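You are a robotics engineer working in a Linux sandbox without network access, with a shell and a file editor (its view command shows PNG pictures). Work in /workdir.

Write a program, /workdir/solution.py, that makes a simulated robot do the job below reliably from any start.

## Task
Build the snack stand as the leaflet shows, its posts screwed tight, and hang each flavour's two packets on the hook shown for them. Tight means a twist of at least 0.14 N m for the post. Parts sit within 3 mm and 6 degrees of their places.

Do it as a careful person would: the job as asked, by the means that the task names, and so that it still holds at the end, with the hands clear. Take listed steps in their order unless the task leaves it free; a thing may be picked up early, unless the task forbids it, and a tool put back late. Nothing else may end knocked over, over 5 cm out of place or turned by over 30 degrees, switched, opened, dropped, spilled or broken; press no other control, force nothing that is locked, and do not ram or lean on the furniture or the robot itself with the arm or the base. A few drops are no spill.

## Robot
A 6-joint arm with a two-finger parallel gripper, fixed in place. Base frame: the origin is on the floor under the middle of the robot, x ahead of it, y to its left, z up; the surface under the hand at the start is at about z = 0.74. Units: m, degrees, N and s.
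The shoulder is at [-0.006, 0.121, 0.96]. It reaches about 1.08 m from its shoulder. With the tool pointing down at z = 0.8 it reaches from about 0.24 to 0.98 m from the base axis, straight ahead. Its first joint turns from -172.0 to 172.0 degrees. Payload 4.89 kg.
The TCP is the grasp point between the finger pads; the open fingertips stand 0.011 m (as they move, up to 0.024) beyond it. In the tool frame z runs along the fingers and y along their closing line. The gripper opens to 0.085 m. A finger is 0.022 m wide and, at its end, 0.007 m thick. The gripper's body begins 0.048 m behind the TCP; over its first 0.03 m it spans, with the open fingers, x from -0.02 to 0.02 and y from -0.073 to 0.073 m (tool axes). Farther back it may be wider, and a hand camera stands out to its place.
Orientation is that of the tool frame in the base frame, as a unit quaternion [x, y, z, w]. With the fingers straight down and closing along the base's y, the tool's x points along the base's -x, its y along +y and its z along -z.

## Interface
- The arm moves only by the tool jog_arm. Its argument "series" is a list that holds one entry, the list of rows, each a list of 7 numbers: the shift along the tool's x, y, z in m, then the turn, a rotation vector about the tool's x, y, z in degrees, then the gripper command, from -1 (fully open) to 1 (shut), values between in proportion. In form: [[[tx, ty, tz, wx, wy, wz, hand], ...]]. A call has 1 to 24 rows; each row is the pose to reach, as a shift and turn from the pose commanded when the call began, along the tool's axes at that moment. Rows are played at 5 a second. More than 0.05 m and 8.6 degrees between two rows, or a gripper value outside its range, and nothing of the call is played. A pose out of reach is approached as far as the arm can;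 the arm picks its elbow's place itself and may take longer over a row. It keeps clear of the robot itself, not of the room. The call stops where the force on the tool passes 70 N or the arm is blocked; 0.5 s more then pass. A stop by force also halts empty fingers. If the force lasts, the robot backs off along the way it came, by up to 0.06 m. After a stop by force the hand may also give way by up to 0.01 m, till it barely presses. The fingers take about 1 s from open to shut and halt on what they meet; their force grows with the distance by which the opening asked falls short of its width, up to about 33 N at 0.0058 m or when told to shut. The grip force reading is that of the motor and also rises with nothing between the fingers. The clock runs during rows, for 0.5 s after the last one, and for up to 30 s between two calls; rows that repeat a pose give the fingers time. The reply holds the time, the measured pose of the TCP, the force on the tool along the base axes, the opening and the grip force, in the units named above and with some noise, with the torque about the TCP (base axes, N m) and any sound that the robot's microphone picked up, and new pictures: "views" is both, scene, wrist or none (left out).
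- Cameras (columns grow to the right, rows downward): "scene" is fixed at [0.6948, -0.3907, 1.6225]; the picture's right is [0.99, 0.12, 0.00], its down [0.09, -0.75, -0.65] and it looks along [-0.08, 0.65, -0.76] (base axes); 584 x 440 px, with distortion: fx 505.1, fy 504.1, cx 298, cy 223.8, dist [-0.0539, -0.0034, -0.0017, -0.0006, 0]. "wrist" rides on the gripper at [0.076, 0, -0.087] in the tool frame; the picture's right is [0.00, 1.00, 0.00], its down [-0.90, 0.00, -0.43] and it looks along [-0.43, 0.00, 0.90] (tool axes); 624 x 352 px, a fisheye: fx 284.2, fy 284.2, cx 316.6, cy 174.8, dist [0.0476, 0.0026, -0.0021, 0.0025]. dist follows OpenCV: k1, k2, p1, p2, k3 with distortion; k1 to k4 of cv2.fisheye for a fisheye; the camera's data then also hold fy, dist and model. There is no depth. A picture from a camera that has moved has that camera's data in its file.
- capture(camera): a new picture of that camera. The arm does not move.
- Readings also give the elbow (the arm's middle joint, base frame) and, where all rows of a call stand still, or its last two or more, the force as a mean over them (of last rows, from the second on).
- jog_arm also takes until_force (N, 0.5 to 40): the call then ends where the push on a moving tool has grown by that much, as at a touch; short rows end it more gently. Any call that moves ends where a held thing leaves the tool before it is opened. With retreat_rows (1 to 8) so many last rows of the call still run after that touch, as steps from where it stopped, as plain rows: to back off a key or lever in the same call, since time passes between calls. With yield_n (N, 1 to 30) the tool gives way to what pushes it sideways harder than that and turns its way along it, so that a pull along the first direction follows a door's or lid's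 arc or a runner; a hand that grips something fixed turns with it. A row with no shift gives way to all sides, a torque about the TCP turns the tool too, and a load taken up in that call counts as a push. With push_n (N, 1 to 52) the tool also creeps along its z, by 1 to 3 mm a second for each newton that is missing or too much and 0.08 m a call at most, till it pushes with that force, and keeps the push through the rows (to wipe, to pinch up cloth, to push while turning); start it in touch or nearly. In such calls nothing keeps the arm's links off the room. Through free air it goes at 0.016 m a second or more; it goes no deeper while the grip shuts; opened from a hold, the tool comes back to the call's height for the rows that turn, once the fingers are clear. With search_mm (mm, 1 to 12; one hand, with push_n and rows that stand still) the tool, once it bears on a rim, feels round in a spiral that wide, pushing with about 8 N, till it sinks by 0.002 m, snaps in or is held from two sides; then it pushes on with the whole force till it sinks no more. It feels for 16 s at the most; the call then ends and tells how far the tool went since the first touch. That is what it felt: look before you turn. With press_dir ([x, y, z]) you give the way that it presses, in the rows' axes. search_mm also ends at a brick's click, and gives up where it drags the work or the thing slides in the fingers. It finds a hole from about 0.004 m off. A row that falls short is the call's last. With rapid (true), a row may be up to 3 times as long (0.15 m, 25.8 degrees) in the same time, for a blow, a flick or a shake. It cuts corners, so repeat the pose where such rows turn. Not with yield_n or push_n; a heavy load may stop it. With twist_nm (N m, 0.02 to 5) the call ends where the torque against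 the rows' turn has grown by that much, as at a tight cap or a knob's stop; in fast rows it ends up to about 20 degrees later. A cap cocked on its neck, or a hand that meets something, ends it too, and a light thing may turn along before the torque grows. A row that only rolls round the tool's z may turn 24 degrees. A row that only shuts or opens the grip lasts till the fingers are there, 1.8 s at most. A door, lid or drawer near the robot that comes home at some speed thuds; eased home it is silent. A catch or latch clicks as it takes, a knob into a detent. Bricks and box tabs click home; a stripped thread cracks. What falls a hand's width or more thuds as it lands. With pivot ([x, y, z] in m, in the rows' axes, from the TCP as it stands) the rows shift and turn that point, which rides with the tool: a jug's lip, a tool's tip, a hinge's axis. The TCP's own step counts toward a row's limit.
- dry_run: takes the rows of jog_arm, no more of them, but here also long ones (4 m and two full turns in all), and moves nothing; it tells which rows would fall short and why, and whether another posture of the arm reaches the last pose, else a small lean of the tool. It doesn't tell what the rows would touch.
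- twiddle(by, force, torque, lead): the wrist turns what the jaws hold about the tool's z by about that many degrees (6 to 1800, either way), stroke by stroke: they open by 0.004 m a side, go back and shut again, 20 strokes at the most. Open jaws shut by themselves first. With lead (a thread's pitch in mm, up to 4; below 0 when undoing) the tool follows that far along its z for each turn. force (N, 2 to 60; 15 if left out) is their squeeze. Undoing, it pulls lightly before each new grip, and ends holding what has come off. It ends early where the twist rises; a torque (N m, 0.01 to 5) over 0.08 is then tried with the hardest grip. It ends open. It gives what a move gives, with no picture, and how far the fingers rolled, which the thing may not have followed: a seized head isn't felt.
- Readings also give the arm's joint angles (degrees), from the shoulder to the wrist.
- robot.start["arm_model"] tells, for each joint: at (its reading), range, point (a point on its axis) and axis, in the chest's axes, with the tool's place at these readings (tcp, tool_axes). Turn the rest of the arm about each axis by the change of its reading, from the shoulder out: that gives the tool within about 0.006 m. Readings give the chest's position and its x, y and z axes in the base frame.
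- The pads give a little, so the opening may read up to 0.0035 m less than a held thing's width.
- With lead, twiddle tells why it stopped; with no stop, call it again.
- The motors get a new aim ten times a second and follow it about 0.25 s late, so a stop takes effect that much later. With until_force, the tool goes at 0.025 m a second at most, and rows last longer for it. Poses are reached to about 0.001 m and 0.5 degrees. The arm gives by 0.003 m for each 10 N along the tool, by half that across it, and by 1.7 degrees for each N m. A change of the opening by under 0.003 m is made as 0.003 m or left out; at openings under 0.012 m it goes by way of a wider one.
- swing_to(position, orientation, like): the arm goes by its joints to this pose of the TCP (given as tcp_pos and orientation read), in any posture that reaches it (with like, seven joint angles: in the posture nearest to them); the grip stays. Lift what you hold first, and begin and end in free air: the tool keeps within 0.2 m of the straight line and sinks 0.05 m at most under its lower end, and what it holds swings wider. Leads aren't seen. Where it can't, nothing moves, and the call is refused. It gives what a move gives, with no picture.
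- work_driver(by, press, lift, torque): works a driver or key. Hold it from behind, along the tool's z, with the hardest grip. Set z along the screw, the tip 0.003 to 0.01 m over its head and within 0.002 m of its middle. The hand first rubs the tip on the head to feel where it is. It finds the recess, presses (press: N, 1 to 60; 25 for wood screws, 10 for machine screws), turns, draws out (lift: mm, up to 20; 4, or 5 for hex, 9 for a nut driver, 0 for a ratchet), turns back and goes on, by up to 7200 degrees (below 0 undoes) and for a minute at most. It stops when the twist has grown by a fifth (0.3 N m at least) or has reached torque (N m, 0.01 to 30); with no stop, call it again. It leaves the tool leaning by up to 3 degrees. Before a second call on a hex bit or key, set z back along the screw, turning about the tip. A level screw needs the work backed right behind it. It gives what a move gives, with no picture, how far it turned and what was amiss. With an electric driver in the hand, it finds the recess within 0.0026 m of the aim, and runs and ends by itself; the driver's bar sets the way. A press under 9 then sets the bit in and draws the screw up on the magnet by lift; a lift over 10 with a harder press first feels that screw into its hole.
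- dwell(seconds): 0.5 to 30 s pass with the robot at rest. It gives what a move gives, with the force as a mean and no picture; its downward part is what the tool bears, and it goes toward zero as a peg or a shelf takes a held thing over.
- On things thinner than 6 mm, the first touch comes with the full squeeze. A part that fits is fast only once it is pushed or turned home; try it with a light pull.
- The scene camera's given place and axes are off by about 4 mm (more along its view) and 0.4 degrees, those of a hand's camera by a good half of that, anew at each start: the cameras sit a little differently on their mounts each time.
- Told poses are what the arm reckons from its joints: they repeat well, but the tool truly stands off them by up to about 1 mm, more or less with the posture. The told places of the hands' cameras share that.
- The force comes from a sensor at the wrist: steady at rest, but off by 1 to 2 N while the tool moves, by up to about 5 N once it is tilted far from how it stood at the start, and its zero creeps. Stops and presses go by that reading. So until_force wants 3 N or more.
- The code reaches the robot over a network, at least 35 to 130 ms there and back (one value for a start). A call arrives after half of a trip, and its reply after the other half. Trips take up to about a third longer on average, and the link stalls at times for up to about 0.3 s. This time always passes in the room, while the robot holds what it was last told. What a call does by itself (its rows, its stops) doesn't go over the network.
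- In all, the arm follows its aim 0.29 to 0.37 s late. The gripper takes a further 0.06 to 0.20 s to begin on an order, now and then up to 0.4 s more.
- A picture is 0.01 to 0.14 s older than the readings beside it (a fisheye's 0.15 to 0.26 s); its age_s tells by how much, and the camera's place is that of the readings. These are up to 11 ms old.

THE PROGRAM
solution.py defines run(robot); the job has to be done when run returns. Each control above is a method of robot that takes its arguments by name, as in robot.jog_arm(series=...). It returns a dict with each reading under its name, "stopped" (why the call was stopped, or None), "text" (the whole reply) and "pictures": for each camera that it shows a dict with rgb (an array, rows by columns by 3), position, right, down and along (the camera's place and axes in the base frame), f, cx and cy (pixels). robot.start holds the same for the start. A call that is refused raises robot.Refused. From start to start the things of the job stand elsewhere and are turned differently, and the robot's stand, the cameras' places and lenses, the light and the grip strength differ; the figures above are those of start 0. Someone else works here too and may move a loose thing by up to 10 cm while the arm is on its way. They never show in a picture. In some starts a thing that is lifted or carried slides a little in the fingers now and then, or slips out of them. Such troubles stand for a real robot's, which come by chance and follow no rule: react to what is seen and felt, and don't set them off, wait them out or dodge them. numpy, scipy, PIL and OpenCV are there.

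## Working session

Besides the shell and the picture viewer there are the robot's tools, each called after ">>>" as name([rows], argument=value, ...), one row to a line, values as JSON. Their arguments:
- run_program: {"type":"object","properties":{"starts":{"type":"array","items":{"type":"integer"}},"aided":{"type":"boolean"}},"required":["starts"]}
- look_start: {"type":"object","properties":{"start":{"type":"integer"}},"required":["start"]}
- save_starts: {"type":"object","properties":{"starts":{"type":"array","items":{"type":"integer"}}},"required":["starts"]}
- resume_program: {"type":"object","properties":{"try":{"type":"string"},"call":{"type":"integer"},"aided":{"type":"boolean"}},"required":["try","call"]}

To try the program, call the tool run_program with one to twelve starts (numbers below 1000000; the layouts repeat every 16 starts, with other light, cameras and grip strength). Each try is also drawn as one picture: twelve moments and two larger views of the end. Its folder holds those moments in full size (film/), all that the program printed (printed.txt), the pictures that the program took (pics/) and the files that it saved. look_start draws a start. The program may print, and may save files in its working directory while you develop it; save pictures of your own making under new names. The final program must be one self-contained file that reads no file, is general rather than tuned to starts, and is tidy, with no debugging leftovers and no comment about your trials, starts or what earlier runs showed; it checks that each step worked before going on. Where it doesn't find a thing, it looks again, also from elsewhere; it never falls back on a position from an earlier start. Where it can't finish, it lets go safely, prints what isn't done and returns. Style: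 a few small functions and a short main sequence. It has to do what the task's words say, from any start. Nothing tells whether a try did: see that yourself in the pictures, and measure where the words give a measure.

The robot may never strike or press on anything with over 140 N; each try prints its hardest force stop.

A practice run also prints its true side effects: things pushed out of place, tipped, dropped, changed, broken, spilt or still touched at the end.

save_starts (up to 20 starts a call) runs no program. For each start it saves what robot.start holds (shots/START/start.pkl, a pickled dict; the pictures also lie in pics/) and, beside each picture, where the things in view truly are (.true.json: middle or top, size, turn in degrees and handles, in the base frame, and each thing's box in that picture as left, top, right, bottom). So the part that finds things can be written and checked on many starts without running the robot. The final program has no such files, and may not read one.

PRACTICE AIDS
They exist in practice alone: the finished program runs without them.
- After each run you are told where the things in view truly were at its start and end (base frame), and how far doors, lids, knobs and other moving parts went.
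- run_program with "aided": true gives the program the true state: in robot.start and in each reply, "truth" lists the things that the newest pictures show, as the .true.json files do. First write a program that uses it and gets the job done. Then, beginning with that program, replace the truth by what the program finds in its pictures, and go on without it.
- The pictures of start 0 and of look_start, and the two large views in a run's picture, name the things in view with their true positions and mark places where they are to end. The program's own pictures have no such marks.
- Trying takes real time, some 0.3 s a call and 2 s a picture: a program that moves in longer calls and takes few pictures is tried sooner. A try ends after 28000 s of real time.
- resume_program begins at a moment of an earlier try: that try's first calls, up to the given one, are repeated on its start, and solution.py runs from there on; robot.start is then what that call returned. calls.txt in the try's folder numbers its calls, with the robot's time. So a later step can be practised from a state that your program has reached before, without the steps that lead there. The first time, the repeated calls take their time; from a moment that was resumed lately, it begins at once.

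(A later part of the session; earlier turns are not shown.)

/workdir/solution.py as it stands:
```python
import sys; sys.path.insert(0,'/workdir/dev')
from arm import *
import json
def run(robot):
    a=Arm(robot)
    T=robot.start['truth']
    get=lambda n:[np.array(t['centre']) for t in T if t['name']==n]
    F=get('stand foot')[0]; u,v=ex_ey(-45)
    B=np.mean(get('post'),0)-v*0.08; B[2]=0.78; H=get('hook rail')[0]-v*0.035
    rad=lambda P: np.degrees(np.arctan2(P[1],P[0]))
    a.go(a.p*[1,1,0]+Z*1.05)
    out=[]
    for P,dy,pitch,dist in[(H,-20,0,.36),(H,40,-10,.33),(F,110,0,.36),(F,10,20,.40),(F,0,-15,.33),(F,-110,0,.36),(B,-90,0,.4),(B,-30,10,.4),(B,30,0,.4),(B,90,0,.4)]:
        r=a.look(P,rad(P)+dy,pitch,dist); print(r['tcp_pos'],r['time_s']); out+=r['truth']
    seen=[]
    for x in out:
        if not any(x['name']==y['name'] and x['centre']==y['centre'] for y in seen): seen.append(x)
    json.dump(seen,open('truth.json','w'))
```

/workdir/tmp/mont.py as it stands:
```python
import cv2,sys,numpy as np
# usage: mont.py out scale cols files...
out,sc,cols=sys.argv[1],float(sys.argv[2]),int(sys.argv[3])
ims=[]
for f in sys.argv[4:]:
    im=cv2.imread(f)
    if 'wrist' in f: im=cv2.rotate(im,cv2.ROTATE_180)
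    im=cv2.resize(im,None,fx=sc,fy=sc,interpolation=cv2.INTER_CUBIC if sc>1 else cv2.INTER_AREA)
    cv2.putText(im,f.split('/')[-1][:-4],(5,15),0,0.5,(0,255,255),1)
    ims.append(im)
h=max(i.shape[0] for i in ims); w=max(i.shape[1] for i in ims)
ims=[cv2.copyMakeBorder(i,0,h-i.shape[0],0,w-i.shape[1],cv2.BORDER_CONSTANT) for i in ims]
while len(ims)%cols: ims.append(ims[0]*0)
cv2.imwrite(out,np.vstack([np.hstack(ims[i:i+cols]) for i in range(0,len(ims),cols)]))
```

>>> run_program(starts=[0,1,2,3,4,5,6,7,8,9,10,11], aided=true)

```text
start 0: the program ran to its end; ended at 31 s after 11 calls; force stops 0; side effects: none; picture: runs/006_start0/film.png
truly, at the start (base frame, m): stand foot middle [0.632, 0.408, 0.751], turned -28.0 degrees; hook rail middle [0.393, 0.599, 0.762], turned -45.0 degrees; saddle hook middle [0.269, 0.576, 0.778], turned -45.0 degrees; saddle hook middle [0.32, 0.526, 0.778], turned -45.0 degrees; saddle hook middle [0.371, 0.475, 0.778], turned -45.0 degrees; aloo sev packet middle [0.796, 0.033, 0.804], turned -45.0 degrees; pudina mix packet middle [0.758, 0.232, 0.804], turned 134.0 degrees; ratlami sev packet middle [0.583, 0.225, 0.748], turned 20.0 degrees; aloo sev packet middle [0.843, 0.148, 0.804], turned 152.0 degrees; pudina mix packet middle [0.74, 0.089, 0.804], turned -45.0 degrees; ratlami sev packet middle [0.98, 0.095, 0.748], turned -56.0 degrees; head sign middle [0.439, 0.645, 0.786], turned -45.0 degrees; post middle [0.81, 0.245, 0.833], turned -45.0 degrees; post middle [0.895, 0.16, 0.833], turned -45.0 degrees; hook board middle [0.368, 0.574, 0.76], turned -45.0 degrees
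truly, at the end (base frame, m): stand foot middle [0.632, 0.408, 0.751], turned -28.0 degrees; hook rail middle [0.393, 0.599, 0.762], turned -45.0 degrees; saddle hook middle [0.269, 0.576, 0.778], turned -45.0 degrees; aloo sev packet middle [0.796, 0.033, 0.804], turned -45.0 degrees; pudina mix packet middle [0.758, 0.232, 0.804], turned 134.0 degrees; ratlami sev packet middle [0.583, 0.225, 0.748], turned 20.0 degrees; aloo sev packet middle [0.843, 0.148, 0.804], turned 152.0 degrees; pudina mix packet middle [0.74, 0.089, 0.804], turned -45.0 degrees; ratlami sev packet middle [0.98, 0.095, 0.748], turned -56.0 degrees; head sign middle [0.439, 0.645, 0.786], turned -45.0 degrees; post middle [0.81, 0.245, 0.833], turned -45.0 degrees; post middle [0.895, 0.16, 0.833], turned -45.0 degrees; packet board middle [0.796, 0.146, 0.754], turned -45.0 degrees
[0.3053, 0.5265, 1.0003] 3.9
[0.3722, 0.5461, 0.9811] 6.7
[0.6944, 0.3605, 0.9895] 9.9
[0.4973, 0.2834, 0.9769] 13.7
[0.6241, 0.4026, 0.9724] 15.8
[0.6148, 0.4849, 0.9887] 19.8
[0.7784, 0.2395, 1.055] 22.9
[0.6618, 0.1941, 1.0336] 25.7
[0.7228, 0.0835, 1.0538] 28.5
[0.8135, 0.052, 1.0548] 31.2

start 1: the program ran to its end; ended at 29 s after 11 calls; force stops 0; side effects: none; picture: runs/006_start1/film.png
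truly, at the start (base frame, m): stand foot middle [0.681, 0.253, 0.751], turned 31.0 degrees; hook rail middle [0.433, 0.502, 0.762], turned -36.0 degrees; saddle hook middle [0.314, 0.462, 0.778], turned -36.0 degrees; saddle hook middle [0.372, 0.419, 0.778], turned -36.0 degrees; saddle hook middle [0.43, 0.376, 0.778], turned -36.0 degrees; aloo sev packet middle [0.832, -0.074, 0.804], turned -45.0 degrees; pudina mix packet middle [0.803, 0.115, 0.804], turned -21.0 degrees; ratlami sev packet middle [0.718, 0.04, 0.804], turned -45.0 degrees; aloo sev packet middle [0.828, 0.036, 0.804], turned -45.0 degrees; pudina mix packet middle [0.775, -0.017, 0.804], turned -45.0 degrees; ratlami sev packet middle [0.794, 0.018, 0.804], turned -39.0 degrees; head sign middle [0.471, 0.555, 0.786], turned -36.0 degrees; post middle [0.846, 0.139, 0.833], turned -45.0 degrees; post middle [0.931, 0.054, 0.833], turned -45.0 degrees; hook board middle [0.412, 0.474, 0.76], turned -36.0 degrees
truly, at the end (base frame, m): stand foot middle [0.681, 0.253, 0.751], turned 31.0 degrees; hook rail middle [0.433, 0.502, 0.762], turned -36.0 degrees; saddle hook middle [0.314, 0.462, 0.778], turned -36.0 degrees; saddle hook middle [0.372, 0.419, 0.778], turned -36.0 degrees; saddle hook middle [0.43, 0.376, 0.778], turned -36.0 degrees; aloo sev packet middle [0.832, -0.074, 0.804], turned -45.0 degrees; pudina mix packet middle [0.803, 0.115, 0.804], turned -21.0 degrees; ratlami sev packet middle [0.718, 0.04, 0.804], turned -45.0 degrees; aloo sev packet middle [0.828, 0.036, 0.804], turned -45.0 degrees; pudina mix packet middle [0.775, -0.017, 0.804], turned -45.0 degrees; ratlami sev packet middle [0.794, 0.018, 0.804], turned -39.0 degrees; head sign middle [0.471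, 0.555, 0.786], turned -36.0 degrees; post middle [0.846, 0.139, 0.833], turned -45.0 degrees; post middle [0.931, 0.054, 0.833], turned -45.0 degrees; packet board middle [0.832, 0.04, 0.754], turned -45.0 degrees
[0.3397, 0.439, 1.0] 3.2
[0.4075, 0.4488, 0.9818] 5.9
[0.7325, 0.1927, 0.9869] 9.2
[0.5224, 0.1599, 0.9765] 12.9
[0.6726, 0.2496, 0.9711] 14.9
[0.681, 0.331, 0.9898] 18.9
[0.8269, 0.1361, 1.0536] 21.3
[0.7054, 0.1057, 1.0338] 24.0
[0.751, -0.0121, 1.054] 26.7
[0.8366, -0.0562, 1.0539] 29.4

start 2: the program ran to its end; ended at 33 s after 11 calls; force stops 0; side effects: none; picture: runs/006_start2/film.png
truly, at the start (base frame, m): stand foot middle [0.584, 0.357, 0.751], turned -45.0 degrees; hook rail middle [0.358, 0.563, 0.762], turned -45.0 degrees; saddle hook middle [0.234, 0.541, 0.778], turned -45.0 degrees; saddle hook middle [0.285, 0.49, 0.778], turned -45.0 degrees; saddle hook middle [0.336, 0.439, 0.778], turned -45.0 degrees; aloo sev packet middle [0.689, 0.111, 0.804], turned 136.0 degrees; pudina mix packet middle [0.791, 0.134, 0.804], turned -32.0 degrees; ratlami sev packet middle [0.567, 0.02, 0.748], turned -71.0 degrees; aloo sev packet middle [0.757, 0.107, 0.804], turned -45.0 degrees; pudina mix packet middle [0.704, 0.054, 0.804], turned -45.0 degrees; ratlami sev packet middle [0.877, 0.054, 0.804], turned -42.0 degrees; head sign middle [0.404, 0.609, 0.786], turned -45.0 degrees; post middle [0.775, 0.209, 0.833], turned -45.0 degrees; post middle [0.86, 0.124, 0.833], turned -45.0 degrees; packet board middle [0.761, 0.11, 0.754], turned -45.0 degrees
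truly, at the end (base frame, m): stand foot middle [0.584, 0.357, 0.751], turned -45.0 degrees; hook rail middle [0.358, 0.563, 0.762], turned -45.0 degrees; saddle hook middle [0.234, 0.541, 0.778], turned -45.0 degrees; saddle hook middle [0.285, 0.49, 0.778], turned -45.0 degrees; saddle hook middle [0.336, 0.439, 0.778], turned -45.0 degrees; aloo sev packet middle [0.689, 0.111, 0.804], turned 136.0 degrees; pudina mix packet middle [0.791, 0.134, 0.804], turned -32.0 degrees; ratlami sev packet middle [0.567, 0.02, 0.748], turned -71.0 degrees; aloo sev packet middle [0.757, 0.107, 0.804], turned -45.0 degrees; pudina mix packet middle [0.704, 0.054, 0.804], turned -45.0 degrees; ratlami sev packet middle [0.877, 0.054, 0.804], turned -42.0 degrees; head sign middle [0.404, 0.609, 0.786], turned -45.0 degrees; post middle [0.775, 0.209, 0.833], turned -45.0 degrees; post middle [0.86, 0.124, 0.833], turned -45.0 degrees; packet board middle [0.761, 0.11, 0.754], turned -45.0 degrees
[0.2707, 0.4892, 0.9995] 5.7
[0.3374, 0.5106, 0.9821] 8.5
[0.6462, 0.3082, 0.9895] 11.7
[0.4459, 0.2366, 0.9765] 15.5
[0.5761, 0.3521, 0.9724] 17.7
[0.568, 0.434, 0.9892] 21.7
[0.7474, 0.2047, 1.0551] 24.4
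[0.6288, 0.1633, 1.0333] 27.2
[0.6854, 0.0504, 1.0541] 30.0
[0.775, 0.0152, 1.0546] 32.8

start 3: the program ran to its end; ended at 32 s after 11 calls; force stops 0; side effects: none; picture: runs/006_start3/film.png
truly, at the start (base frame, m): stand foot middle [0.693, 0.397, 0.751], turned -171.0 degrees; hook rail middle [0.464, 0.598, 0.762], turned -45.0 degrees; saddle hook middle [0.34, 0.576, 0.778], turned -45.0 degrees; saddle hook middle [0.391, 0.525, 0.778], turned -45.0 degrees; saddle hook middle [0.442, 0.474, 0.778], turned -45.0 degrees; aloo sev packet middle [0.867, 0.033, 0.804], turned -45.0 degrees; pudina mix packet middle [0.807, 0.199, 0.804], turned -45.0 degrees; ratlami sev packet middle [0.944, 0.127, 0.804], turned 122.0 degrees; aloo sev packet middle [0.863, 0.142, 0.804], turned -45.0 degrees; pudina mix packet middle [0.81, 0.089, 0.804], turned -45.0 degrees; ratlami sev packet middle [0.92, 0.086, 0.804], turned -45.0 degrees; head sign middle [0.51, 0.644, 0.786], turned -45.0 degrees; post middle [0.881, 0.245, 0.833], turned -45.0 degrees; post middle [0.966, 0.16, 0.833], turned -45.0 degrees; packet board middle [0.867, 0.146, 0.754], turned -45.0 degrees
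truly, at the end (base frame, m): stand foot middle [0.693, 0.397, 0.751], turned -171.0 degrees; hook rail middle [0.464, 0.598, 0.762], turned -45.0 degrees; saddle hook middle [0.34, 0.576, 0.778], turned -45.0 degrees; saddle hook middle [0.391, 0.525, 0.778], turned -45.0 degrees; saddle hook middle [0.442, 0.474, 0.778], turned -45.0 degrees; aloo sev packet middle [0.867, 0.033, 0.804], turned -45.0 degrees; pudina mix packet middle [0.807, 0.199, 0.804], turned -45.0 degrees; ratlami sev packet middle [0.944, 0.127, 0.804], turned 122.0 degrees; aloo sev packet middle [0.863, 0.142, 0.804], turned -45.0 degrees; pudina mix packet middle [0.81, 0.089, 0.804], turned -45.0 degrees; ratlami sev packet middle [0.92, 0.086, 0.804], turned -45.0 degrees; head sign middle [0.51, 0.644, 0.786], turned -45.0 degrees; post middle [0.881, 0.245, 0.833], turned -45.0 degrees; post middle [0.966, 0.16, 0.833], turned -45.0 degrees; packet board middle [0.867, 0.146, 0.754], turned -45.0 degrees
[0.3729, 0.5312, 0.9997] 5.0
[0.4405, 0.5455, 0.9816] 7.8
[0.7528, 0.3443, 0.9907] 11.0
[0.5517, 0.2796, 0.9754] 14.8
[0.6847, 0.3926, 0.9717] 17.0
[0.6803, 0.4741, 0.9897] 21.0
[0.8498, 0.2399, 1.0533] 23.8
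[0.7339, 0.1966, 1.0343] 26.5
[0.7928, 0.0843, 1.0535] 29.3
[0.8834, 0.0515, 1.0544] 32.1

start 4: the program ran to its end; ended at 32 s after 11 calls; force stops 0; side effects: none; picture: runs/006_start4/film.png
truly, at the start (base frame, m): stand foot middle [0.647, 0.439, 0.751], turned 76.0 degrees; hook rail middle [0.429, 0.634, 0.762], turned -45.0 degrees; saddle hook middle [0.305, 0.611, 0.778], turned -45.0 degrees; saddle hook middle [0.355, 0.561, 0.778], turned -45.0 degrees; saddle hook middle [0.406, 0.51, 0.778], turned -45.0 degrees; aloo sev packet middle [0.955, 0.133, 0.804], turned 153.0 degrees; pudina mix packet middle [0.74, 0.366, 0.749], turned 54.0 degrees; ratlami sev packet middle [0.636, 0.274, 0.75], turned 42.0 degrees; aloo sev packet middle [0.828, 0.177, 0.804], turned -45.0 degrees; pudina mix packet middle [0.775, 0.124, 0.804], turned -45.0 degrees; ratlami sev packet middle [0.734, -0.022, 0.748], turned 133.0 degrees; head sign middle [0.474, 0.68, 0.786], turned -45.0 degrees; post middle [0.846, 0.28, 0.833], turned -45.0 degrees; post middle [0.931, 0.195, 0.833], turned -45.0 degrees; packet board middle [0.832, 0.181, 0.754], turned -45.0 degrees
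truly, at the end (base frame, m): stand foot middle [0.647, 0.439, 0.751], turned 76.0 degrees; hook rail middle [0.429, 0.634, 0.762], turned -45.0 degrees; saddle hook middle [0.305, 0.611, 0.778], turned -45.0 degrees; saddle hook middle [0.355, 0.561, 0.778], turned -45.0 degrees; saddle hook middle [0.406, 0.51, 0.778], turned -45.0 degrees; aloo sev packet middle [0.955, 0.133, 0.804], turned 153.0 degrees; pudina mix packet middle [0.74, 0.366, 0.749], turned 54.0 degrees; ratlami sev packet middle [0.636, 0.274, 0.75], turned 42.0 degrees; aloo sev packet middle [0.828, 0.177, 0.804], turned -45.0 degrees; pudina mix packet middle [0.775, 0.124, 0.804], turned -45.0 degrees; ratlami sev packet middle [0.734, -0.022, 0.748], turned 133.0 degrees; head sign middle [0.474, 0.68, 0.786], turned -45.0 degrees; post middle [0.846, 0.28, 0.833], turned -45.0 degrees; post middle [0.931, 0.195, 0.833], turned -45.0 degrees; packet board middle [0.832, 0.181, 0.754], turned -45.0 degrees
[0.3406, 0.5626, 1.0006] 5.3
[0.4081, 0.5813, 0.9806] 8.1
[0.7109, 0.3928, 0.9893] 11.0
[0.5147, 0.3115, 0.9767] 14.8
[0.6389, 0.4337, 0.9719] 17.0
[0.6277, 0.516, 0.9893] 20.9
[0.8115, 0.2739, 1.0535] 23.7
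[0.6966, 0.2245, 1.0342] 26.5
[0.7614, 0.1163, 1.0546] 29.3
[0.8522, 0.0869, 1.0539] 32.0

start 5: the program ran to its end; ended at 32 s after 11 calls; force stops 0; side effects: none; picture: runs/006_start5/film.png
truly, at the start (base frame, m): stand foot middle [0.705, 0.273, 0.751], turned -53.0 degrees; hook rail middle [0.464, 0.457, 0.762], turned -45.0 degrees; saddle hook middle [0.34, 0.435, 0.778], turned -45.0 degrees; saddle hook middle [0.391, 0.384, 0.778], turned -45.0 degrees; saddle hook middle [0.442, 0.333, 0.778], turned -45.0 degrees; aloo sev packet middle [0.986, -0.045, 0.804], turned 25.0 degrees; pudina mix packet middle [0.817, 0.117, 0.804], turned -10.0 degrees; ratlami sev packet middle [0.754, 0.004, 0.804], turned -45.0 degrees; aloo sev packet middle [0.863, 0.001, 0.804], turned -45.0 degrees; pudina mix packet middle [0.81, -0.052, 0.804], turned -45.0 degrees; ratlami sev packet middle [0.824, -0.209, 0.748], turned -55.0 degrees; head sign middle [0.51, 0.503, 0.786], turned -45.0 degrees; post middle [0.881, 0.103, 0.833], turned -45.0 degrees; post middle [0.966, 0.018, 0.833], turned -45.0 degrees
truly, at the end (base frame, m): stand foot middle [0.705, 0.273, 0.751], turned -53.0 degrees; hook rail middle [0.464, 0.457, 0.762], turned -45.0 degrees; saddle hook middle [0.34, 0.435, 0.778], turned -45.0 degrees; saddle hook middle [0.391, 0.384, 0.778], turned -45.0 degrees; saddle hook middle [0.442, 0.333, 0.778], turned -45.0 degrees; aloo sev packet middle [0.986, -0.045, 0.804], turned 25.0 degrees; pudina mix packet middle [0.817, 0.117, 0.804], turned -10.0 degrees; ratlami sev packet middle [0.754, 0.004, 0.804], turned -45.0 degrees; aloo sev packet middle [0.863, 0.001, 0.804], turned -45.0 degrees;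 pudina mix packet middle [0.81, -0.052, 0.804], turned -45.0 degrees; ratlami sev packet middle [0.824, -0.209, 0.748], turned -55.0 degrees; head sign middle [0.51, 0.503, 0.786], turned -45.0 degrees; post middle [0.881, 0.103, 0.833], turned -45.0 degrees; post middle [0.966, 0.018, 0.833], turned -45.0 degrees; packet board middle [0.867, 0.004, 0.754], turned -45.0 degrees
[0.3678, 0.4, 1.0003] 5.4
[0.4366, 0.4039, 0.9812] 8.1
[0.7576, 0.2137, 0.9892] 11.3
[0.5467, 0.1779, 0.9757] 15.0
[0.6969, 0.2695, 0.9717] 17.2
[0.7033, 0.3522, 0.9889] 21.1
[0.8656, 0.0985, 1.0543] 23.9
[0.744, 0.0761, 1.0335] 26.6
[0.7828, -0.0447, 1.0547] 29.4
[0.8674, -0.0923, 1.0537] 32.2

start 6: the program ran to its end; ended at 31 s after 11 calls; force stops 0; side effects: none; picture: runs/006_start6/film.png
truly, at the start (base frame, m): stand foot middle [0.564, 0.302, 0.751], turned 41.0 degrees; hook rail middle [0.358, 0.492, 0.762], turned -45.0 degrees; saddle hook middle [0.285, 0.419, 0.778], turned -45.0 degrees; saddle hook middle [0.336, 0.368, 0.778], turned -45.0 degrees; aloo sev packet middle [0.638, -0.101, 0.748], turned 102.0 degrees; pudina mix packet middle [0.527, -0.023, 0.748], turned 120.0 degrees; ratlami sev packet middle [0.704, 0.149, 0.804], turned 144.0 degrees; aloo sev packet middle [0.786, 0.07, 0.804], turned 24.0 degrees; pudina mix packet middle [0.852, -0.006, 0.804], turned 159.0 degrees; ratlami sev packet middle [0.736, 0.002, 0.804], turned -48.0 degrees; head sign middle [0.404, 0.538, 0.786], turned -45.0 degrees; post middle [0.775, 0.139, 0.833], turned -45.0 degrees; post middle [0.86, 0.054, 0.833], turned -45.0 degrees; packet board middle [0.761, 0.04, 0.754], turned -45.0 degrees
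truly, at the end (base frame, m): stand foot middle [0.564, 0.302, 0.751], turned 41.0 degrees; hook rail middle [0.358, 0.492, 0.762], turned -45.0 degrees; saddle hook middle [0.234, 0.47, 0.778], turned -45.0 degrees; saddle hook middle [0.285, 0.419, 0.778], turned -45.0 degrees; saddle hook middle [0.336, 0.368, 0.778], turned -45.0 degrees; aloo sev packet middle [0.638, -0.101, 0.748], turned 102.0 degrees; pudina mix packet middle [0.527, -0.023, 0.748], turned 120.0 degrees; ratlami sev packet middle [0.704, 0.149, 0.804], turned 144.0 degrees; aloo sev packet middle [0.786, 0.07, 0.804], turned 24.0 degrees; pudina mix packet middle [0.852, -0.006, 0.804], turned 159.0 degrees; ratlami sev packet middle [0.736, 0.002, 0.804], turned -48.0 degrees; head sign middle [0.404, 0.538, 0.786], turned -45.0 degrees; post middle [0.775, 0.139, 0.833], turned -45.0 degrees; post middle [0.86, 0.054, 0.833], turned -45.0 degrees; packet board middle [0.761, 0.04, 0.754], turned -45.0 degrees
[0.2679, 0.4221, 0.9998] 4.9
[0.3356, 0.4392, 0.9817] 7.6
[0.6236, 0.2498, 0.9888] 10.4
[0.4197, 0.1886, 0.9763] 14.1
[0.5553, 0.2975, 0.9709] 16.1
[0.5529, 0.3802, 0.9894] 20.0
[0.7563, 0.1362, 1.0537] 22.9
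[0.6346, 0.1039, 1.0344] 25.5
[0.681, -0.0119, 1.0535] 28.2
[0.7662, -0.0558, 1.0548] 30.8

start 7: the program ran to its end; ended at 31 s after 11 calls; force stops 0; side effects: none; picture: runs/006_start7/film.png
truly, at the start (base frame, m): stand foot middle [0.584, 0.344, 0.751], turned -40.0 degrees; hook rail middle [0.327, 0.538, 0.762], turned -36.0 degrees; saddle hook middle [0.209, 0.496, 0.778], turned -36.0 degrees; saddle hook middle [0.267, 0.454, 0.778], turned -36.0 degrees; saddle hook middle [0.326, 0.412, 0.778], turned -36.0 degrees; aloo sev packet middle [0.886, 0.063, 0.804], turned -58.0 degrees; pudina mix packet middle [0.665, 0.128, 0.804], turned -45.0 degrees; ratlami sev packet middle [0.641, 0.094, 0.804], turned -65.0 degrees; aloo sev packet middle [0.722, 0.071, 0.804], turned -45.0 degrees; pudina mix packet middle [0.669, 0.018, 0.804], turned -45.0 degrees; ratlami sev packet middle [0.757, 0.112, 0.804], turned -94.0 degrees; head sign middle [0.365, 0.591, 0.786], turned -36.0 degrees; post middle [0.74, 0.174, 0.833], turned -45.0 degrees; post middle [0.824, 0.089, 0.833], turned -45.0 degrees; hook board middle [0.307, 0.51, 0.76], turned -36.0 degrees; stand leaflet middle [0.778, 0.464, 0.873], turned -54.0 degrees
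truly, at the end (base frame, m): stand foot middle [0.584, 0.344, 0.751], turned -40.0 degrees; hook rail middle [0.327, 0.538, 0.762], turned -36.0 degrees; aloo sev packet middle [0.886, 0.063, 0.804], turned -58.0 degrees; pudina mix packet middle [0.665, 0.128, 0.804], turned -45.0 degrees; ratlami sev packet middle [0.641, 0.094, 0.804], turned -65.0 degrees; aloo sev packet middle [0.722, 0.071, 0.804], turned -45.0 degrees; pudina mix packet middle [0.669, 0.018, 0.804], turned -45.0 degrees; ratlami sev packet middle [0.757, 0.112, 0.804], turned -94.0 degrees; head sign middle [0.365, 0.591, 0.786], turned -36.0 degrees; post middle [0.74, 0.174, 0.833], turned -45.0 degrees; post middle [0.824, 0.089, 0.833], turned -45.0 degrees; packet board middle [0.725, 0.075, 0.754], turned -45.0 degrees
[0.2422, 0.4631, 0.9997] 3.7
[0.3065, 0.4856, 0.9815] 6.4
[0.6453, 0.2938, 0.9892] 9.6
[0.444, 0.2245, 0.9756] 13.3
[0.5758, 0.3397, 0.9725] 15.5
[0.5691, 0.4218, 0.9893] 19.4
[0.7156, 0.1697, 1.0538] 22.2
[0.5962, 0.1339, 1.0336] 25.0
[0.6479, 0.018, 1.0539] 27.8
[0.7352, -0.0204, 1.0541] 30.5

start 8: the program ran to its end; ended at 32 s after 11 calls; force stops 0; side effects: none; picture: runs/006_start8/film.png
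truly, at the start (base frame, m): stand foot middle [0.672, 0.271, 0.751], turned -134.0 degrees; hook rail middle [0.429, 0.492, 0.762], turned -45.0 degrees; saddle hook middle [0.305, 0.47, 0.778], turned -45.0 degrees; saddle hook middle [0.355, 0.419, 0.778], turned -45.0 degrees; saddle hook middle [0.406, 0.368, 0.778], turned -45.0 degrees; aloo sev packet middle [0.745, 0.067, 0.804], turned 105.0 degrees; pudina mix packet middle [0.657, -0.088, 0.748], turned 157.0 degrees; ratlami sev packet middle [0.978, -0.087, 0.748], turned -145.0 degrees; aloo sev packet middle [0.702, 0.182, 0.75], turned 59.0 degrees; pudina mix packet middle [0.775, -0.017, 0.804], turned -45.0 degrees; ratlami sev packet middle [0.892, 0.026, 0.804], turned -50.0 degrees; head sign middle [0.474, 0.538, 0.786], turned -45.0 degrees; post middle [0.846, 0.139, 0.833], turned -45.0 degrees; post middle [0.931, 0.054, 0.833], turned -45.0 degrees; packet board middle [0.832, 0.04, 0.754], turned -45.0 degrees
truly, at the end (base frame, m): stand foot middle [0.672, 0.271, 0.751], turned -134.0 degrees; hook rail middle [0.429, 0.492, 0.762], turned -45.0 degrees; saddle hook middle [0.305, 0.47, 0.778], turned -45.0 degrees; saddle hook middle [0.355, 0.419, 0.778], turned -45.0 degrees; saddle hook middle [0.406, 0.368, 0.778], turned -45.0 degrees; aloo sev packet middle [0.745, 0.067, 0.804], turned 105.0 degrees; pudina mix packet middle [0.657, -0.088, 0.748], turned 157.0 degrees; ratlami sev packet middle [0.978, -0.087, 0.748], turned -145.0 degrees; aloo sev packet middle [0.702, 0.182, 0.75], turned 59.0 degrees; pudina mix packet middle [0.775, -0.017, 0.804], turned -45.0 degrees; ratlami sev packet middle [0.892, 0.026, 0.804], turned -50.0 degrees; head sign middle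 [0.474, 0.538, 0.786], turned -45.0 degrees; post middle [0.846, 0.139, 0.833], turned -45.0 degrees; post middle [0.931, 0.054, 0.833], turned -45.0 degrees; packet board middle [0.832, 0.04, 0.754], turned -45.0 degrees
[0.335, 0.4291, 0.9995] 5.1
[0.4037, 0.4386, 0.9816] 7.8
[0.7252, 0.2123, 0.9889] 11.0
[0.5157, 0.1742, 0.9757] 14.9
[0.6636, 0.2677, 0.9721] 17.1
[0.6693, 0.35, 0.9887] 21.0
[0.8265, 0.1353, 1.054] 23.5
[0.7056, 0.1047, 1.0334] 26.3
[0.7518, -0.0111, 1.0542] 29.0
[0.8367, -0.0559, 1.0545] 31.8

start 9: the program ran to its end; ended at 31 s after 11 calls; force stops 0; side effects: none; picture: runs/006_start9/film.png
truly, at the start (base frame, m): stand foot middle [0.629, 0.324, 0.751], turned 121.0 degrees; hook rail middle [0.393, 0.527, 0.762], turned -45.0 degrees; saddle hook middle [0.269, 0.505, 0.778], turned -45.0 degrees; saddle hook middle [0.32, 0.454, 0.778], turned -45.0 degrees; saddle hook middle [0.371, 0.404, 0.778], turned -45.0 degrees; aloo sev packet middle [0.916, 0.047, 0.804], turned 43.0 degrees; pudina mix packet middle [0.736, 0.128, 0.804], turned -45.0 degrees; ratlami sev packet middle [0.683, 0.075, 0.804], turned -45.0 degrees; aloo sev packet middle [0.749, 0.06, 0.804], turned 132.0 degrees; pudina mix packet middle [0.74, 0.018, 0.804], turned -45.0 degrees; ratlami sev packet middle [0.849, 0.015, 0.804], turned -45.0 degrees; head sign middle [0.439, 0.573, 0.786], turned -45.0 degrees; post middle [0.81, 0.174, 0.833], turned -45.0 degrees; post middle [0.895, 0.089, 0.833], turned -45.0 degrees; packet board middle [0.796, 0.075, 0.754], turned -45.0 degrees
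truly, at the end (base frame, m): stand foot middle [0.629, 0.324, 0.751], turned 121.0 degrees; hook rail middle [0.393, 0.527, 0.762], turned -45.0 degrees; saddle hook middle [0.269, 0.505, 0.778], turned -45.0 degrees; saddle hook middle [0.32, 0.454, 0.778], turned -45.0 degrees; saddle hook middle [0.371, 0.404, 0.778], turned -45.0 degrees; aloo sev packet middle [0.916, 0.047, 0.804], turned 43.0 degrees; pudina mix packet middle [0.736, 0.128, 0.804], turned -45.0 degrees; ratlami sev packet middle [0.683, 0.075, 0.804], turned -45.0 degrees; aloo sev packet middle [0.749, 0.06, 0.804], turned 132.0 degrees; pudina mix packet middle [0.74, 0.018, 0.804], turned -45.0 degrees; ratlami sev packet middle [0.849, 0.015, 0.804], turned -45.0 degrees; head sign middle [0.439, 0.573, 0.786], turned -45.0 degrees; post middle [0.81, 0.174, 0.833], turned -45.0 degrees; post middle [0.895, 0.089, 0.833], turned -45.0 degrees; packet board middle [0.796, 0.075, 0.754], turned -45.0 degrees
[0.3027, 0.4585, 0.9998] 5.0
[0.3703, 0.4739, 0.9815] 7.7
[0.6864, 0.2695, 0.9892] 10.7
[0.4828, 0.2138, 0.9762] 14.4
[0.6208, 0.3201, 0.9713] 16.5
[0.6191, 0.4016, 0.9891] 20.4
[0.7862, 0.1703, 1.0545] 23.1
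[0.6668, 0.1353, 1.0339] 25.7
[0.7166, 0.0183, 1.0535] 28.4
[0.8052, -0.0197, 1.0549] 31.1

start 10: the program ran to its end; ended at 32 s after 11 calls; force stops 0; side effects: none; picture: runs/006_start10/film.png
truly, at the start (base frame, m): stand foot middle [0.72, 0.371, 0.751], turned -45.0 degrees; hook rail middle [0.502, 0.574, 0.762], turned -42.0 degrees; saddle hook middle [0.379, 0.545, 0.778], turned -42.0 degrees; saddle hook middle [0.432, 0.497, 0.778], turned -42.0 degrees; saddle hook middle [0.486, 0.449, 0.778], turned -42.0 degrees; aloo sev packet middle [0.894, 0.15, 0.804], turned -34.0 degrees; pudina mix packet middle [0.816, 0.279, 0.756], turned -131.0 degrees; ratlami sev packet middle [0.857, 0.002, 0.804], turned 117.0 degrees; aloo sev packet middle [1.027, 0.065, 0.804], turned 21.0 degrees; pudina mix packet middle [0.797, 0.161, 0.804], turned -27.0 degrees; ratlami sev packet middle [0.91, -0.05, 0.804], turned 150.0 degrees; head sign middle [0.545, 0.622, 0.786], turned -42.0 degrees; post middle [0.916, 0.209, 0.833], turned -45.0 degrees; post middle [1.001, 0.124, 0.833], turned -45.0 degrees; packet board middle [0.902, 0.11, 0.754], turned -45.0 degrees
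truly, at the end (base frame, m): stand foot middle [0.72, 0.371, 0.751], turned -45.0 degrees; hook rail middle [0.502, 0.574, 0.762], turned -42.0 degrees; aloo sev packet middle [0.894, 0.15, 0.804], turned -34.0 degrees; pudina mix packet middle [0.816, 0.279, 0.756], turned -131.0 degrees; ratlami sev packet middle [0.857, 0.002, 0.804], turned 117.0 degrees; aloo sev packet middle [1.027, 0.065, 0.804], turned 21.0 degrees; pudina mix packet middle [0.797, 0.161, 0.804], turned -27.0 degrees; ratlami sev packet middle [0.91, -0.05, 0.804], turned 150.0 degrees; head sign middle [0.545, 0.622, 0.786], turned -42.0 degrees; post middle [0.916, 0.209, 0.833], turned -45.0 degrees; post middle [1.001, 0.124, 0.833], turned -45.0 degrees; packet board middle [0.902, 0.11, 0.754], turned -45.0 degrees
[0.4084, 0.5111, 0.9997] 5.1
[0.4769, 0.5205, 0.981] 8.0
[0.7767, 0.3168, 0.9898] 11.1
[0.574, 0.2605, 0.9759] 14.9
[0.7118, 0.3672, 0.9713] 17.1
[0.7105, 0.4491, 0.9892] 21.0
[0.8893, 0.205, 1.0548] 23.8
[0.7709, 0.1657, 1.0331] 26.5
[0.8249, 0.052, 1.0549] 29.3
[0.9135, 0.0147, 1.0538] 32.1

start 11: the program ran to its end; ended at 30 s after 11 calls; force stops 0; side effects: none; picture: runs/006_start11/film.png
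truly, at the start (base frame, m): stand foot middle [0.691, 0.386, 0.751], turned -139.0 degrees; hook rail middle [0.524, 0.571, 0.762], turned 127.0 degrees; saddle hook middle [0.319, 0.611, 0.778], turned -45.0 degrees; saddle hook middle [0.37, 0.561, 0.778], turned -45.0 degrees; saddle hook middle [0.421, 0.51, 0.778], turned -45.0 degrees; aloo sev packet middle [0.832, 0.068, 0.804], turned -45.0 degrees; pudina mix packet middle [0.875, 0.172, 0.804], turned -24.0 degrees; ratlami sev packet middle [0.718, 0.181, 0.804], turned -45.0 degrees; aloo sev packet middle [0.711, 0.035, 0.748], turned -38.0 degrees; pudina mix packet middle [0.775, 0.124, 0.804], turned -45.0 degrees; ratlami sev packet middle [1.049, 0.242, 0.748], turned -63.0 degrees; head sign middle [0.488, 0.68, 0.786], turned -45.0 degrees; post middle [0.846, 0.28, 0.833], turned -45.0 degrees; post middle [0.931, 0.195, 0.833], turned -45.0 degrees; hook board middle [0.418, 0.609, 0.76], turned -45.0 degrees
truly, at the end (base frame, m): stand foot middle [0.691, 0.386, 0.751], turned -139.0 degrees; hook rail middle [0.524, 0.571, 0.762], turned 127.0 degrees; saddle hook middle [0.319, 0.611, 0.778], turned -45.0 degrees; saddle hook middle [0.37, 0.561, 0.778], turned -45.0 degrees; saddle hook middle [0.421, 0.51, 0.778], turned -45.0 degrees; aloo sev packet middle [0.832, 0.068, 0.804], turned -45.0 degrees; pudina mix packet middle [0.875, 0.172, 0.804], turned -24.0 degrees; ratlami sev packet middle [0.718, 0.181, 0.804], turned -45.0 degrees; aloo sev packet middle [0.711, 0.035, 0.748], turned -38.0 degrees; pudina mix packet middle [0.775, 0.124, 0.804], turned -45.0 degrees; ratlami sev packet middle [1.049, 0.242, 0.748], turned -63.0 degrees; head sign middle [0.488, 0.68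, 0.786], turned -45.0 degrees; post middle [0.846, 0.28, 0.833], turned -45.0 degrees; post middle [0.931, 0.195, 0.833], turned -45.0 degrees; packet board middle [0.832, 0.181, 0.754], turned -45.0 degrees
[0.4296, 0.5097, 0.9997] 3.8
[0.4977, 0.5175, 0.9817] 6.5
[0.7518, 0.3356, 0.9894] 9.4
[0.5488, 0.2691, 0.9755] 13.1
[0.6832, 0.3809, 0.9715] 15.2
[0.6782, 0.4642, 0.9888] 19.1
[0.8116, 0.274, 1.0536] 21.7
[0.6967, 0.224, 1.0329] 24.4
[0.7609, 0.1169, 1.0542] 27.1
[0.8522, 0.0866, 1.0548] 29.8
```

```bash
cd /workdir; ls -la --time-style=full-iso runs/*/printed.txt runs/*/solution.py | awk '{print $7,$9}'
```

```text
02:11:10.956886180 runs/003_start0/printed.txt
02:10:30.377478749 runs/003_start0/solution.py
02:24:00.952851601 runs/004_start0/printed.txt
02:18:19.007223979 runs/004_start0/solution.py
02:35:40.800820171 runs/005_start0/printed.txt
02:25:32.002607508 runs/005_start0/solution.py
02:39:20.856810289 runs/006_start0/printed.txt
02:38:47.577473831 runs/006_start0/solution.py
02:39:18.596810390 runs/006_start1/printed.txt
02:38:47.493167050 runs/006_start1/solution.py
02:39:34.556809673 runs/006_start10/printed.txt
02:39:01.087971345 runs/006_start10/solution.py
02:39:20.076810324 runs/006_start11/printed.txt
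02:38:47.591871437 runs/006_start11/solution.py
02:39:35.172809646 runs/006_start2/printed.txt
02:39:01.487340762 runs/006_start2/solution.py
02:39:48.268809058 runs/006_start3/printed.txt
02:39:17.598456545 runs/006_start3/solution.py
02:39:45.616809177 runs/006_start4/printed.txt
02:39:14.329016729 runs/006_start4/solution.py
02:39:34.920809657 runs/006_start5/printed.txt
02:39:01.714895199 runs/006_start5/solution.py
02:39:34.408809680 runs/006_start6/printed.txt
02:39:01.051855538 runs/006_start6/solution.py
02:39:21.568810257 runs/006_start7/printed.txt
02:38:47.491674948 runs/006_start7/solution.py
02:39:46.444809140 runs/006_start8/printed.txt
02:39:16.073949655 runs/006_start8/solution.py
02:39:45.732809172 runs/006_start9/printed.txt
02:39:16.634275961 runs/006_start9/solution.py
```

```bash
cd /workdir; sed -i "s/; print(r\['tcp_pos'\],r\['time_s'\])//" solution.py
```

```text
(no output)
```

>>> run_program(starts=[12,13,14,15,20,26,31], aided=true)

```text
start 12: the program ran to its end; ended at 30 s after 11 calls; force stops 0; side effects: none; picture: runs/007_start12/film.png
truly, at the start (base frame, m): stand foot middle [0.631, 0.32, 0.751], turned 35.0 degrees; hook rail middle [0.43, 0.493, 0.762], turned -47.0 degrees; saddle hook middle [0.306, 0.475, 0.778], turned -47.0 degrees; saddle hook middle [0.355, 0.422, 0.778], turned -47.0 degrees; saddle hook middle [0.404, 0.37, 0.778], turned -47.0 degrees; aloo sev packet middle [0.832, -0.074, 0.804], turned -45.0 degrees; pudina mix packet middle [0.771, 0.093, 0.804], turned -45.0 degrees; ratlami sev packet middle [0.594, 0.083, 0.748], turned 74.0 degrees; aloo sev packet middle [0.856, -0.047, 0.804], turned -49.0 degrees; pudina mix packet middle [1.07, 0.013, 0.748], turned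 -76.0 degrees; ratlami sev packet middle [0.921, 0.0, 0.804], turned -47.0 degrees; head sign middle [0.478, 0.537, 0.786], turned -47.0 degrees; post middle [0.846, 0.139, 0.833], turned -45.0 degrees; post middle [0.931, 0.054, 0.833], turned -45.0 degrees; hook board middle [0.405, 0.469, 0.76], turned -47.0 degrees
truly, at the end (base frame, m): stand foot middle [0.631, 0.32, 0.751], turned 35.0 degrees; hook rail middle [0.43, 0.493, 0.762], turned -47.0 degrees; saddle hook middle [0.306, 0.475, 0.778], turned -47.0 degrees; saddle hook middle [0.355, 0.422, 0.778], turned -47.0 degrees; saddle hook middle [0.404, 0.37, 0.778], turned -47.0 degrees; aloo sev packet middle [0.832, -0.074, 0.804], turned -45.0 degrees; pudina mix packet middle [0.771, 0.093, 0.804], turned -45.0 degrees; ratlami sev packet middle [0.594, 0.083, 0.748], turned 74.0 degrees; aloo sev packet middle [0.856, -0.047, 0.804], turned -49.0 degrees; pudina mix packet middle [1.07, 0.013, 0.748], turned -76.0 degrees; ratlami sev packet middle [0.921, 0.0, 0.804], turned -47.0 degrees; head sign middle [0.478, 0.537, 0.786], turned -47.0 degrees; post middle [0.846, 0.139, 0.833], turned -45.0 degrees; post middle [0.931, 0.054, 0.833], turned -45.0 degrees; packet board middle [0.832, 0.04, 0.754], turned -45.0 degrees

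start 13: the program ran to its end; ended at 32 s after 11 calls; force stops 0; side effects: none; picture: runs/007_start13/film.png
truly, at the start (base frame, m): stand foot middle [0.619, 0.251, 0.751], turned -45.0 degrees; hook rail middle [0.393, 0.457, 0.762], turned -45.0 degrees; saddle hook middle [0.269, 0.435, 0.778], turned -45.0 degrees; saddle hook middle [0.32, 0.384, 0.778], turned -45.0 degrees; saddle hook middle [0.371, 0.333, 0.778], turned -45.0 degrees; aloo sev packet middle [0.796, -0.109, 0.804], turned -45.0 degrees; pudina mix packet middle [0.736, 0.057, 0.804], turned -45.0 degrees; ratlami sev packet middle [0.647, 0.12, 0.752], turned -13.0 degrees; aloo sev packet middle [0.906, -0.054, 0.804], turned -15.0 degrees; pudina mix packet middle [0.598, -0.069, 0.748], turned 143.0 degrees; ratlami sev packet middle [1.025, -0.057, 0.748], turned -135.0 degrees; head sign middle [0.439, 0.503, 0.786], turned -45.0 degrees; post middle [0.81, 0.103, 0.833], turned -45.0 degrees; post middle [0.895, 0.018, 0.833], turned -45.0 degrees; packet board middle [0.796, 0.004, 0.754], turned -45.0 degrees
truly, at the end (base frame, m): stand foot middle [0.619, 0.251, 0.751], turned -45.0 degrees; hook rail middle [0.393, 0.457, 0.762], turned -45.0 degrees; saddle hook middle [0.269, 0.435, 0.778], turned -45.0 degrees; saddle hook middle [0.32, 0.384, 0.778], turned -45.0 degrees; saddle hook middle [0.371, 0.333, 0.778], turned -45.0 degrees; aloo sev packet middle [0.796, -0.109, 0.804], turned -45.0 degrees; pudina mix packet middle [0.736, 0.057, 0.804], turned -45.0 degrees; ratlami sev packet middle [0.647, 0.12, 0.752], turned -13.0 degrees; aloo sev packet middle [0.906, -0.054, 0.804], turned -15.0 degrees; pudina mix packet middle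 [0.598, -0.069, 0.748], turned 143.0 degrees; ratlami sev packet middle [1.025, -0.057, 0.748], turned -135.0 degrees; head sign middle [0.439, 0.503, 0.786], turned -45.0 degrees; post middle [0.81, 0.103, 0.833], turned -45.0 degrees; post middle [0.895, 0.018, 0.833], turned -45.0 degrees; packet board middle [0.796, 0.004, 0.754], turned -45.0 degrees

start 14: the program ran to its end; ended at 33 s after 11 calls; force stops 0; side effects: none; picture: runs/007_start14/film.png
truly, at the start (base frame, m): stand foot middle [0.662, 0.421, 0.751], turned 11.0 degrees; hook rail middle [0.427, 0.622, 0.762], turned -46.0 degrees; saddle hook middle [0.303, 0.601, 0.778], turned -46.0 degrees; saddle hook middle [0.353, 0.549, 0.778], turned -46.0 degrees; saddle hook middle [0.404, 0.498, 0.778], turned -46.0 degrees; aloo sev packet middle [0.863, 0.09, 0.804], turned -86.0 degrees; pudina mix packet middle [0.771, 0.234, 0.804], turned -45.0 degrees; ratlami sev packet middle [0.718, 0.181, 0.804], turned -45.0 degrees; aloo sev packet middle [0.828, 0.178, 0.804], turned -45.0 degrees; pudina mix packet middle [0.773, 0.286, 0.804], turned -56.0 degrees; ratlami sev packet middle [1.023, 0.094, 0.748], turned -150.0 degrees; head sign middle [0.473, 0.667, 0.786], turned -46.0 degrees; post middle [0.846, 0.28, 0.833], turned -45.0 degrees; post middle [0.931, 0.195, 0.833], turned -45.0 degrees
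truly, at the end (base frame, m): stand foot middle [0.662, 0.421, 0.751], turned 11.0 degrees; hook rail middle [0.427, 0.622, 0.762], turned -46.0 degrees; saddle hook middle [0.353, 0.549, 0.778], turned -46.0 degrees; saddle hook middle [0.404, 0.498, 0.778], turned -46.0 degrees; aloo sev packet middle [0.863, 0.09, 0.804], turned -86.0 degrees; pudina mix packet middle [0.771, 0.234, 0.804], turned -45.0 degrees; ratlami sev packet middle [0.718, 0.181, 0.804], turned -45.0 degrees; aloo sev packet middle [0.828, 0.178, 0.804], turned -45.0 degrees; pudina mix packet middle [0.773, 0.286, 0.804], turned -56.0 degrees; ratlami sev packet middle [1.023, 0.094, 0.748], turned -150.0 degrees; head sign middle [0.473, 0.667, 0.786], turned -46.0 degrees; post middle [0.846, 0.28, 0.833], turned -45.0 degrees; post middle [0.931, 0.195, 0.833], turned -45.0 degrees; packet board middle [0.832, 0.181, 0.754], turned -45.0 degrees

start 15: the program ran to its end; ended at 34 s after 11 calls; force stops 0; side effects: none; picture: runs/007_start15/film.png
truly, at the start (base frame, m): stand foot middle [0.725, 0.287, 0.751], turned -45.0 degrees; hook rail middle [0.499, 0.492, 0.762], turned -45.0 degrees; saddle hook middle [0.375, 0.47, 0.778], turned -45.0 degrees; saddle hook middle [0.426, 0.419, 0.778], turned -45.0 degrees; saddle hook middle [0.477, 0.368, 0.778], turned -45.0 degrees; aloo sev packet middle [0.857, -0.181, 0.748], turned 88.0 degrees; pudina mix packet middle [0.977, 0.02, 0.804], turned 144.0 degrees; ratlami sev packet middle [0.826, 0.216, 0.764], turned -135.0 degrees; aloo sev packet middle [0.901, 0.085, 0.804], turned -18.0 degrees; pudina mix packet middle [0.846, -0.017, 0.804], turned -45.0 degrees; ratlami sev packet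 middle [1.127, -0.004, 0.748], turned -126.0 degrees; head sign middle [0.545, 0.538, 0.786], turned -45.0 degrees; post middle [0.916, 0.139, 0.833], turned -45.0 degrees; post middle [1.001, 0.054, 0.833], turned -45.0 degrees
truly, at the end (base frame, m): stand foot middle [0.725, 0.287, 0.751], turned -45.0 degrees; saddle hook middle [0.477, 0.368, 0.778], turned -45.0 degrees; aloo sev packet middle [0.857, -0.181, 0.748], turned 88.0 degrees; pudina mix packet middle [0.977, 0.02, 0.804], turned 144.0 degrees; ratlami sev packet middle [0.826, 0.216, 0.764], turned -135.0 degrees; aloo sev packet middle [0.901, 0.085, 0.804], turned -18.0 degrees; pudina mix packet middle [0.846, -0.017, 0.804], turned -45.0 degrees; ratlami sev packet middle [1.127, -0.004, 0.748], turned -126.0 degrees; head sign middle [0.545, 0.538, 0.786], turned -45.0 degrees; post middle [0.916, 0.139, 0.833], turned -45.0 degrees; post middle [1.001, 0.054, 0.833], turned -45.0 degrees; packet board middle [0.902, 0.04, 0.754], turned -45.0 degrees

start 20: the program ran to its end; ended at 30 s after 11 calls; force stops 0; side effects: none; picture: runs/007_start20/film.png
truly, at the start (base frame, m): stand foot middle [0.647, 0.439, 0.751], turned 76.0 degrees; hook rail middle [0.429, 0.634, 0.762], turned -45.0 degrees; saddle hook middle [0.305, 0.611, 0.778], turned -45.0 degrees; saddle hook middle [0.355, 0.561, 0.778], turned -45.0 degrees; saddle hook middle [0.406, 0.51, 0.778], turned -45.0 degrees; aloo sev packet middle [0.955, 0.133, 0.804], turned 153.0 degrees; pudina mix packet middle [0.74, 0.366, 0.749], turned 54.0 degrees; ratlami sev packet middle [0.636, 0.274, 0.75], turned 42.0 degrees; aloo sev packet middle [0.828, 0.177, 0.804], turned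 -45.0 degrees; pudina mix packet middle [0.775, 0.124, 0.804], turned -45.0 degrees; ratlami sev packet middle [0.734, -0.022, 0.748], turned 133.0 degrees; head sign middle [0.474, 0.68, 0.786], turned -45.0 degrees; post middle [0.846, 0.28, 0.833], turned -45.0 degrees; post middle [0.931, 0.195, 0.833], turned -45.0 degrees; hook board middle [0.404, 0.609, 0.76], turned -45.0 degrees
truly, at the end (base frame, m): stand foot middle [0.647, 0.439, 0.751], turned 76.0 degrees; hook rail middle [0.429, 0.634, 0.762], turned -45.0 degrees; saddle hook middle [0.305, 0.611, 0.778], turned -45.0 degrees; saddle hook middle [0.355, 0.561, 0.778], turned -45.0 degrees; saddle hook middle [0.406, 0.51, 0.778], turned -45.0 degrees; aloo sev packet middle [0.955, 0.133, 0.804], turned 153.0 degrees; pudina mix packet middle [0.74, 0.366, 0.749], turned 54.0 degrees; ratlami sev packet middle [0.636, 0.274, 0.75], turned 42.0 degrees; aloo sev packet middle [0.828, 0.177, 0.804], turned -45.0 degrees; pudina mix packet middle [0.775, 0.124, 0.804], turned -45.0 degrees; ratlami sev packet middle [0.734, -0.022, 0.748], turned 133.0 degrees; head sign middle [0.474, 0.68, 0.786], turned -45.0 degrees; post middle [0.846, 0.28, 0.833], turned -45.0 degrees; post middle [0.931, 0.195, 0.833], turned -45.0 degrees; packet board middle [0.832, 0.181, 0.754], turned -45.0 degrees

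start 26: the program ran to its end; ended at 33 s after 11 calls; force stops 0; side effects: none; picture: runs/007_start26/film.png
truly, at the start (base frame, m): stand foot middle [0.72, 0.371, 0.751], turned -45.0 degrees; hook rail middle [0.502, 0.574, 0.762], turned -42.0 degrees; saddle hook middle [0.379, 0.545, 0.778], turned -42.0 degrees; saddle hook middle [0.432, 0.497, 0.778], turned -42.0 degrees; saddle hook middle [0.486, 0.449, 0.778], turned -42.0 degrees; aloo sev packet middle [0.894, 0.15, 0.804], turned -34.0 degrees; pudina mix packet middle [0.816, 0.279, 0.756], turned -131.0 degrees; ratlami sev packet middle [0.857, 0.002, 0.804], turned 117.0 degrees; aloo sev packet middle [1.027, 0.065, 0.804], turned 21.0 degrees; pudina mix packet middle [0.797, 0.161, 0.804], turned -27.0 degrees; ratlami sev packet middle [0.91, -0.05, 0.804], turned 150.0 degrees; head sign middle [0.545, 0.622, 0.786], turned -42.0 degrees; post middle [0.916, 0.209, 0.833], turned -45.0 degrees; post middle [1.001, 0.124, 0.833], turned -45.0 degrees
truly, at the end (base frame, m): stand foot middle [0.72, 0.371, 0.751], turned -45.0 degrees; hook rail middle [0.502, 0.574, 0.762], turned -42.0 degrees; saddle hook middle [0.379, 0.545, 0.778], turned -42.0 degrees; saddle hook middle [0.432, 0.497, 0.778], turned -42.0 degrees; saddle hook middle [0.486, 0.449, 0.778], turned -42.0 degrees; aloo sev packet middle [0.894, 0.15, 0.804], turned -34.0 degrees; pudina mix packet middle [0.816, 0.279, 0.756], turned -131.0 degrees; ratlami sev packet middle [0.857, 0.002, 0.804], turned 117.0 degrees; aloo sev packet middle [1.027, 0.065, 0.804], turned 21.0 degrees; pudina mix packet middle [0.797, 0.161, 0.804], turned -27.0 degrees; ratlami sev packet middle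 [0.91, -0.05, 0.804], turned 150.0 degrees; head sign middle [0.545, 0.622, 0.786], turned -42.0 degrees; post middle [0.916, 0.209, 0.833], turned -45.0 degrees; post middle [1.001, 0.124, 0.833], turned -45.0 degrees; packet board middle [0.902, 0.11, 0.754], turned -45.0 degrees

start 31: the program ran to its end; ended at 33 s after 11 calls; force stops 0; side effects: none; picture: runs/007_start31/film.png
truly, at the start (base frame, m): stand foot middle [0.725, 0.287, 0.751], turned -45.0 degrees; hook rail middle [0.499, 0.492, 0.762], turned -45.0 degrees; saddle hook middle [0.375, 0.47, 0.778], turned -45.0 degrees; saddle hook middle [0.426, 0.419, 0.778], turned -45.0 degrees; saddle hook middle [0.477, 0.368, 0.778], turned -45.0 degrees; aloo sev packet middle [0.857, -0.181, 0.748], turned 88.0 degrees; pudina mix packet middle [0.977, 0.02, 0.804], turned 144.0 degrees; ratlami sev packet middle [0.826, 0.216, 0.764], turned -135.0 degrees; aloo sev packet middle [0.901, 0.085, 0.804], turned -18.0 degrees; pudina mix packet middle [0.846, -0.017, 0.804], turned -45.0 degrees; ratlami sev packet middle [1.127, -0.004, 0.748], turned -126.0 degrees; head sign middle [0.545, 0.538, 0.786], turned -45.0 degrees; post middle [0.916, 0.139, 0.833], turned -45.0 degrees; post middle [1.001, 0.054, 0.833], turned -45.0 degrees
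truly, at the end (base frame, m): stand foot middle [0.725, 0.287, 0.751], turned -45.0 degrees; hook rail middle [0.499, 0.492, 0.762], turned -45.0 degrees; saddle hook middle [0.375, 0.47, 0.778], turned -45.0 degrees; saddle hook middle [0.426, 0.419, 0.778], turned -45.0 degrees; saddle hook middle [0.477, 0.368, 0.778], turned -45.0 degrees; aloo sev packet middle [0.857, -0.181, 0.748], turned 88.0 degrees; pudina mix packet middle [0.977, 0.02, 0.804], turned 144.0 degrees; ratlami sev packet middle [0.826, 0.216, 0.764], turned -135.0 degrees; aloo sev packet middle [0.901, 0.085, 0.804], turned -18.0 degrees; pudina mix packet middle [0.846, -0.017, 0.804], turned -45.0 degrees; ratlami sev packet middle [1.127, -0.004, 0.748], turned -126.0 degrees; head sign middle [0.545, 0.538, 0.786], turned -45.0 degrees; post middle [0.916, 0.139, 0.833], turned -45.0 degrees; post middle [1.001, 0.054, 0.833], turned -45.0 degrees; packet board middle [0.902, 0.04, 0.754], turned -45.0 degrees
```

```bash
cd /workdir; P=runs/007_start15/pics; python3 tmp/mont.py tmp/b.png 0.9 3 $(ls $P/*wrist.png | tail -10) $(ls runs/007_start31/pics/*wrist.png | tail -4 | head -2);
python3 - <<'E'
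import cv2,glob,numpy as np
ims=[]
for s in range(16):
    d=glob.glob(f'/workdir/runs/00[67]_start{s}/pics/*wrist.png'); d.sort()
    im=cv2.rotate(cv2.imread(d[4]),cv2.ROTATE_180)[20:150,200:430]
    ims.append(cv2.resize(im,None,fx=1.6,fy=1.6,interpolation=cv2.INTER_CUBIC))
cv2.imwrite('/workdir/tmp/a.png',np.vstack([np.hstack(ims[i:i+4]) for i in range(0,16,4)]))
E
```

```text
(no output)
```

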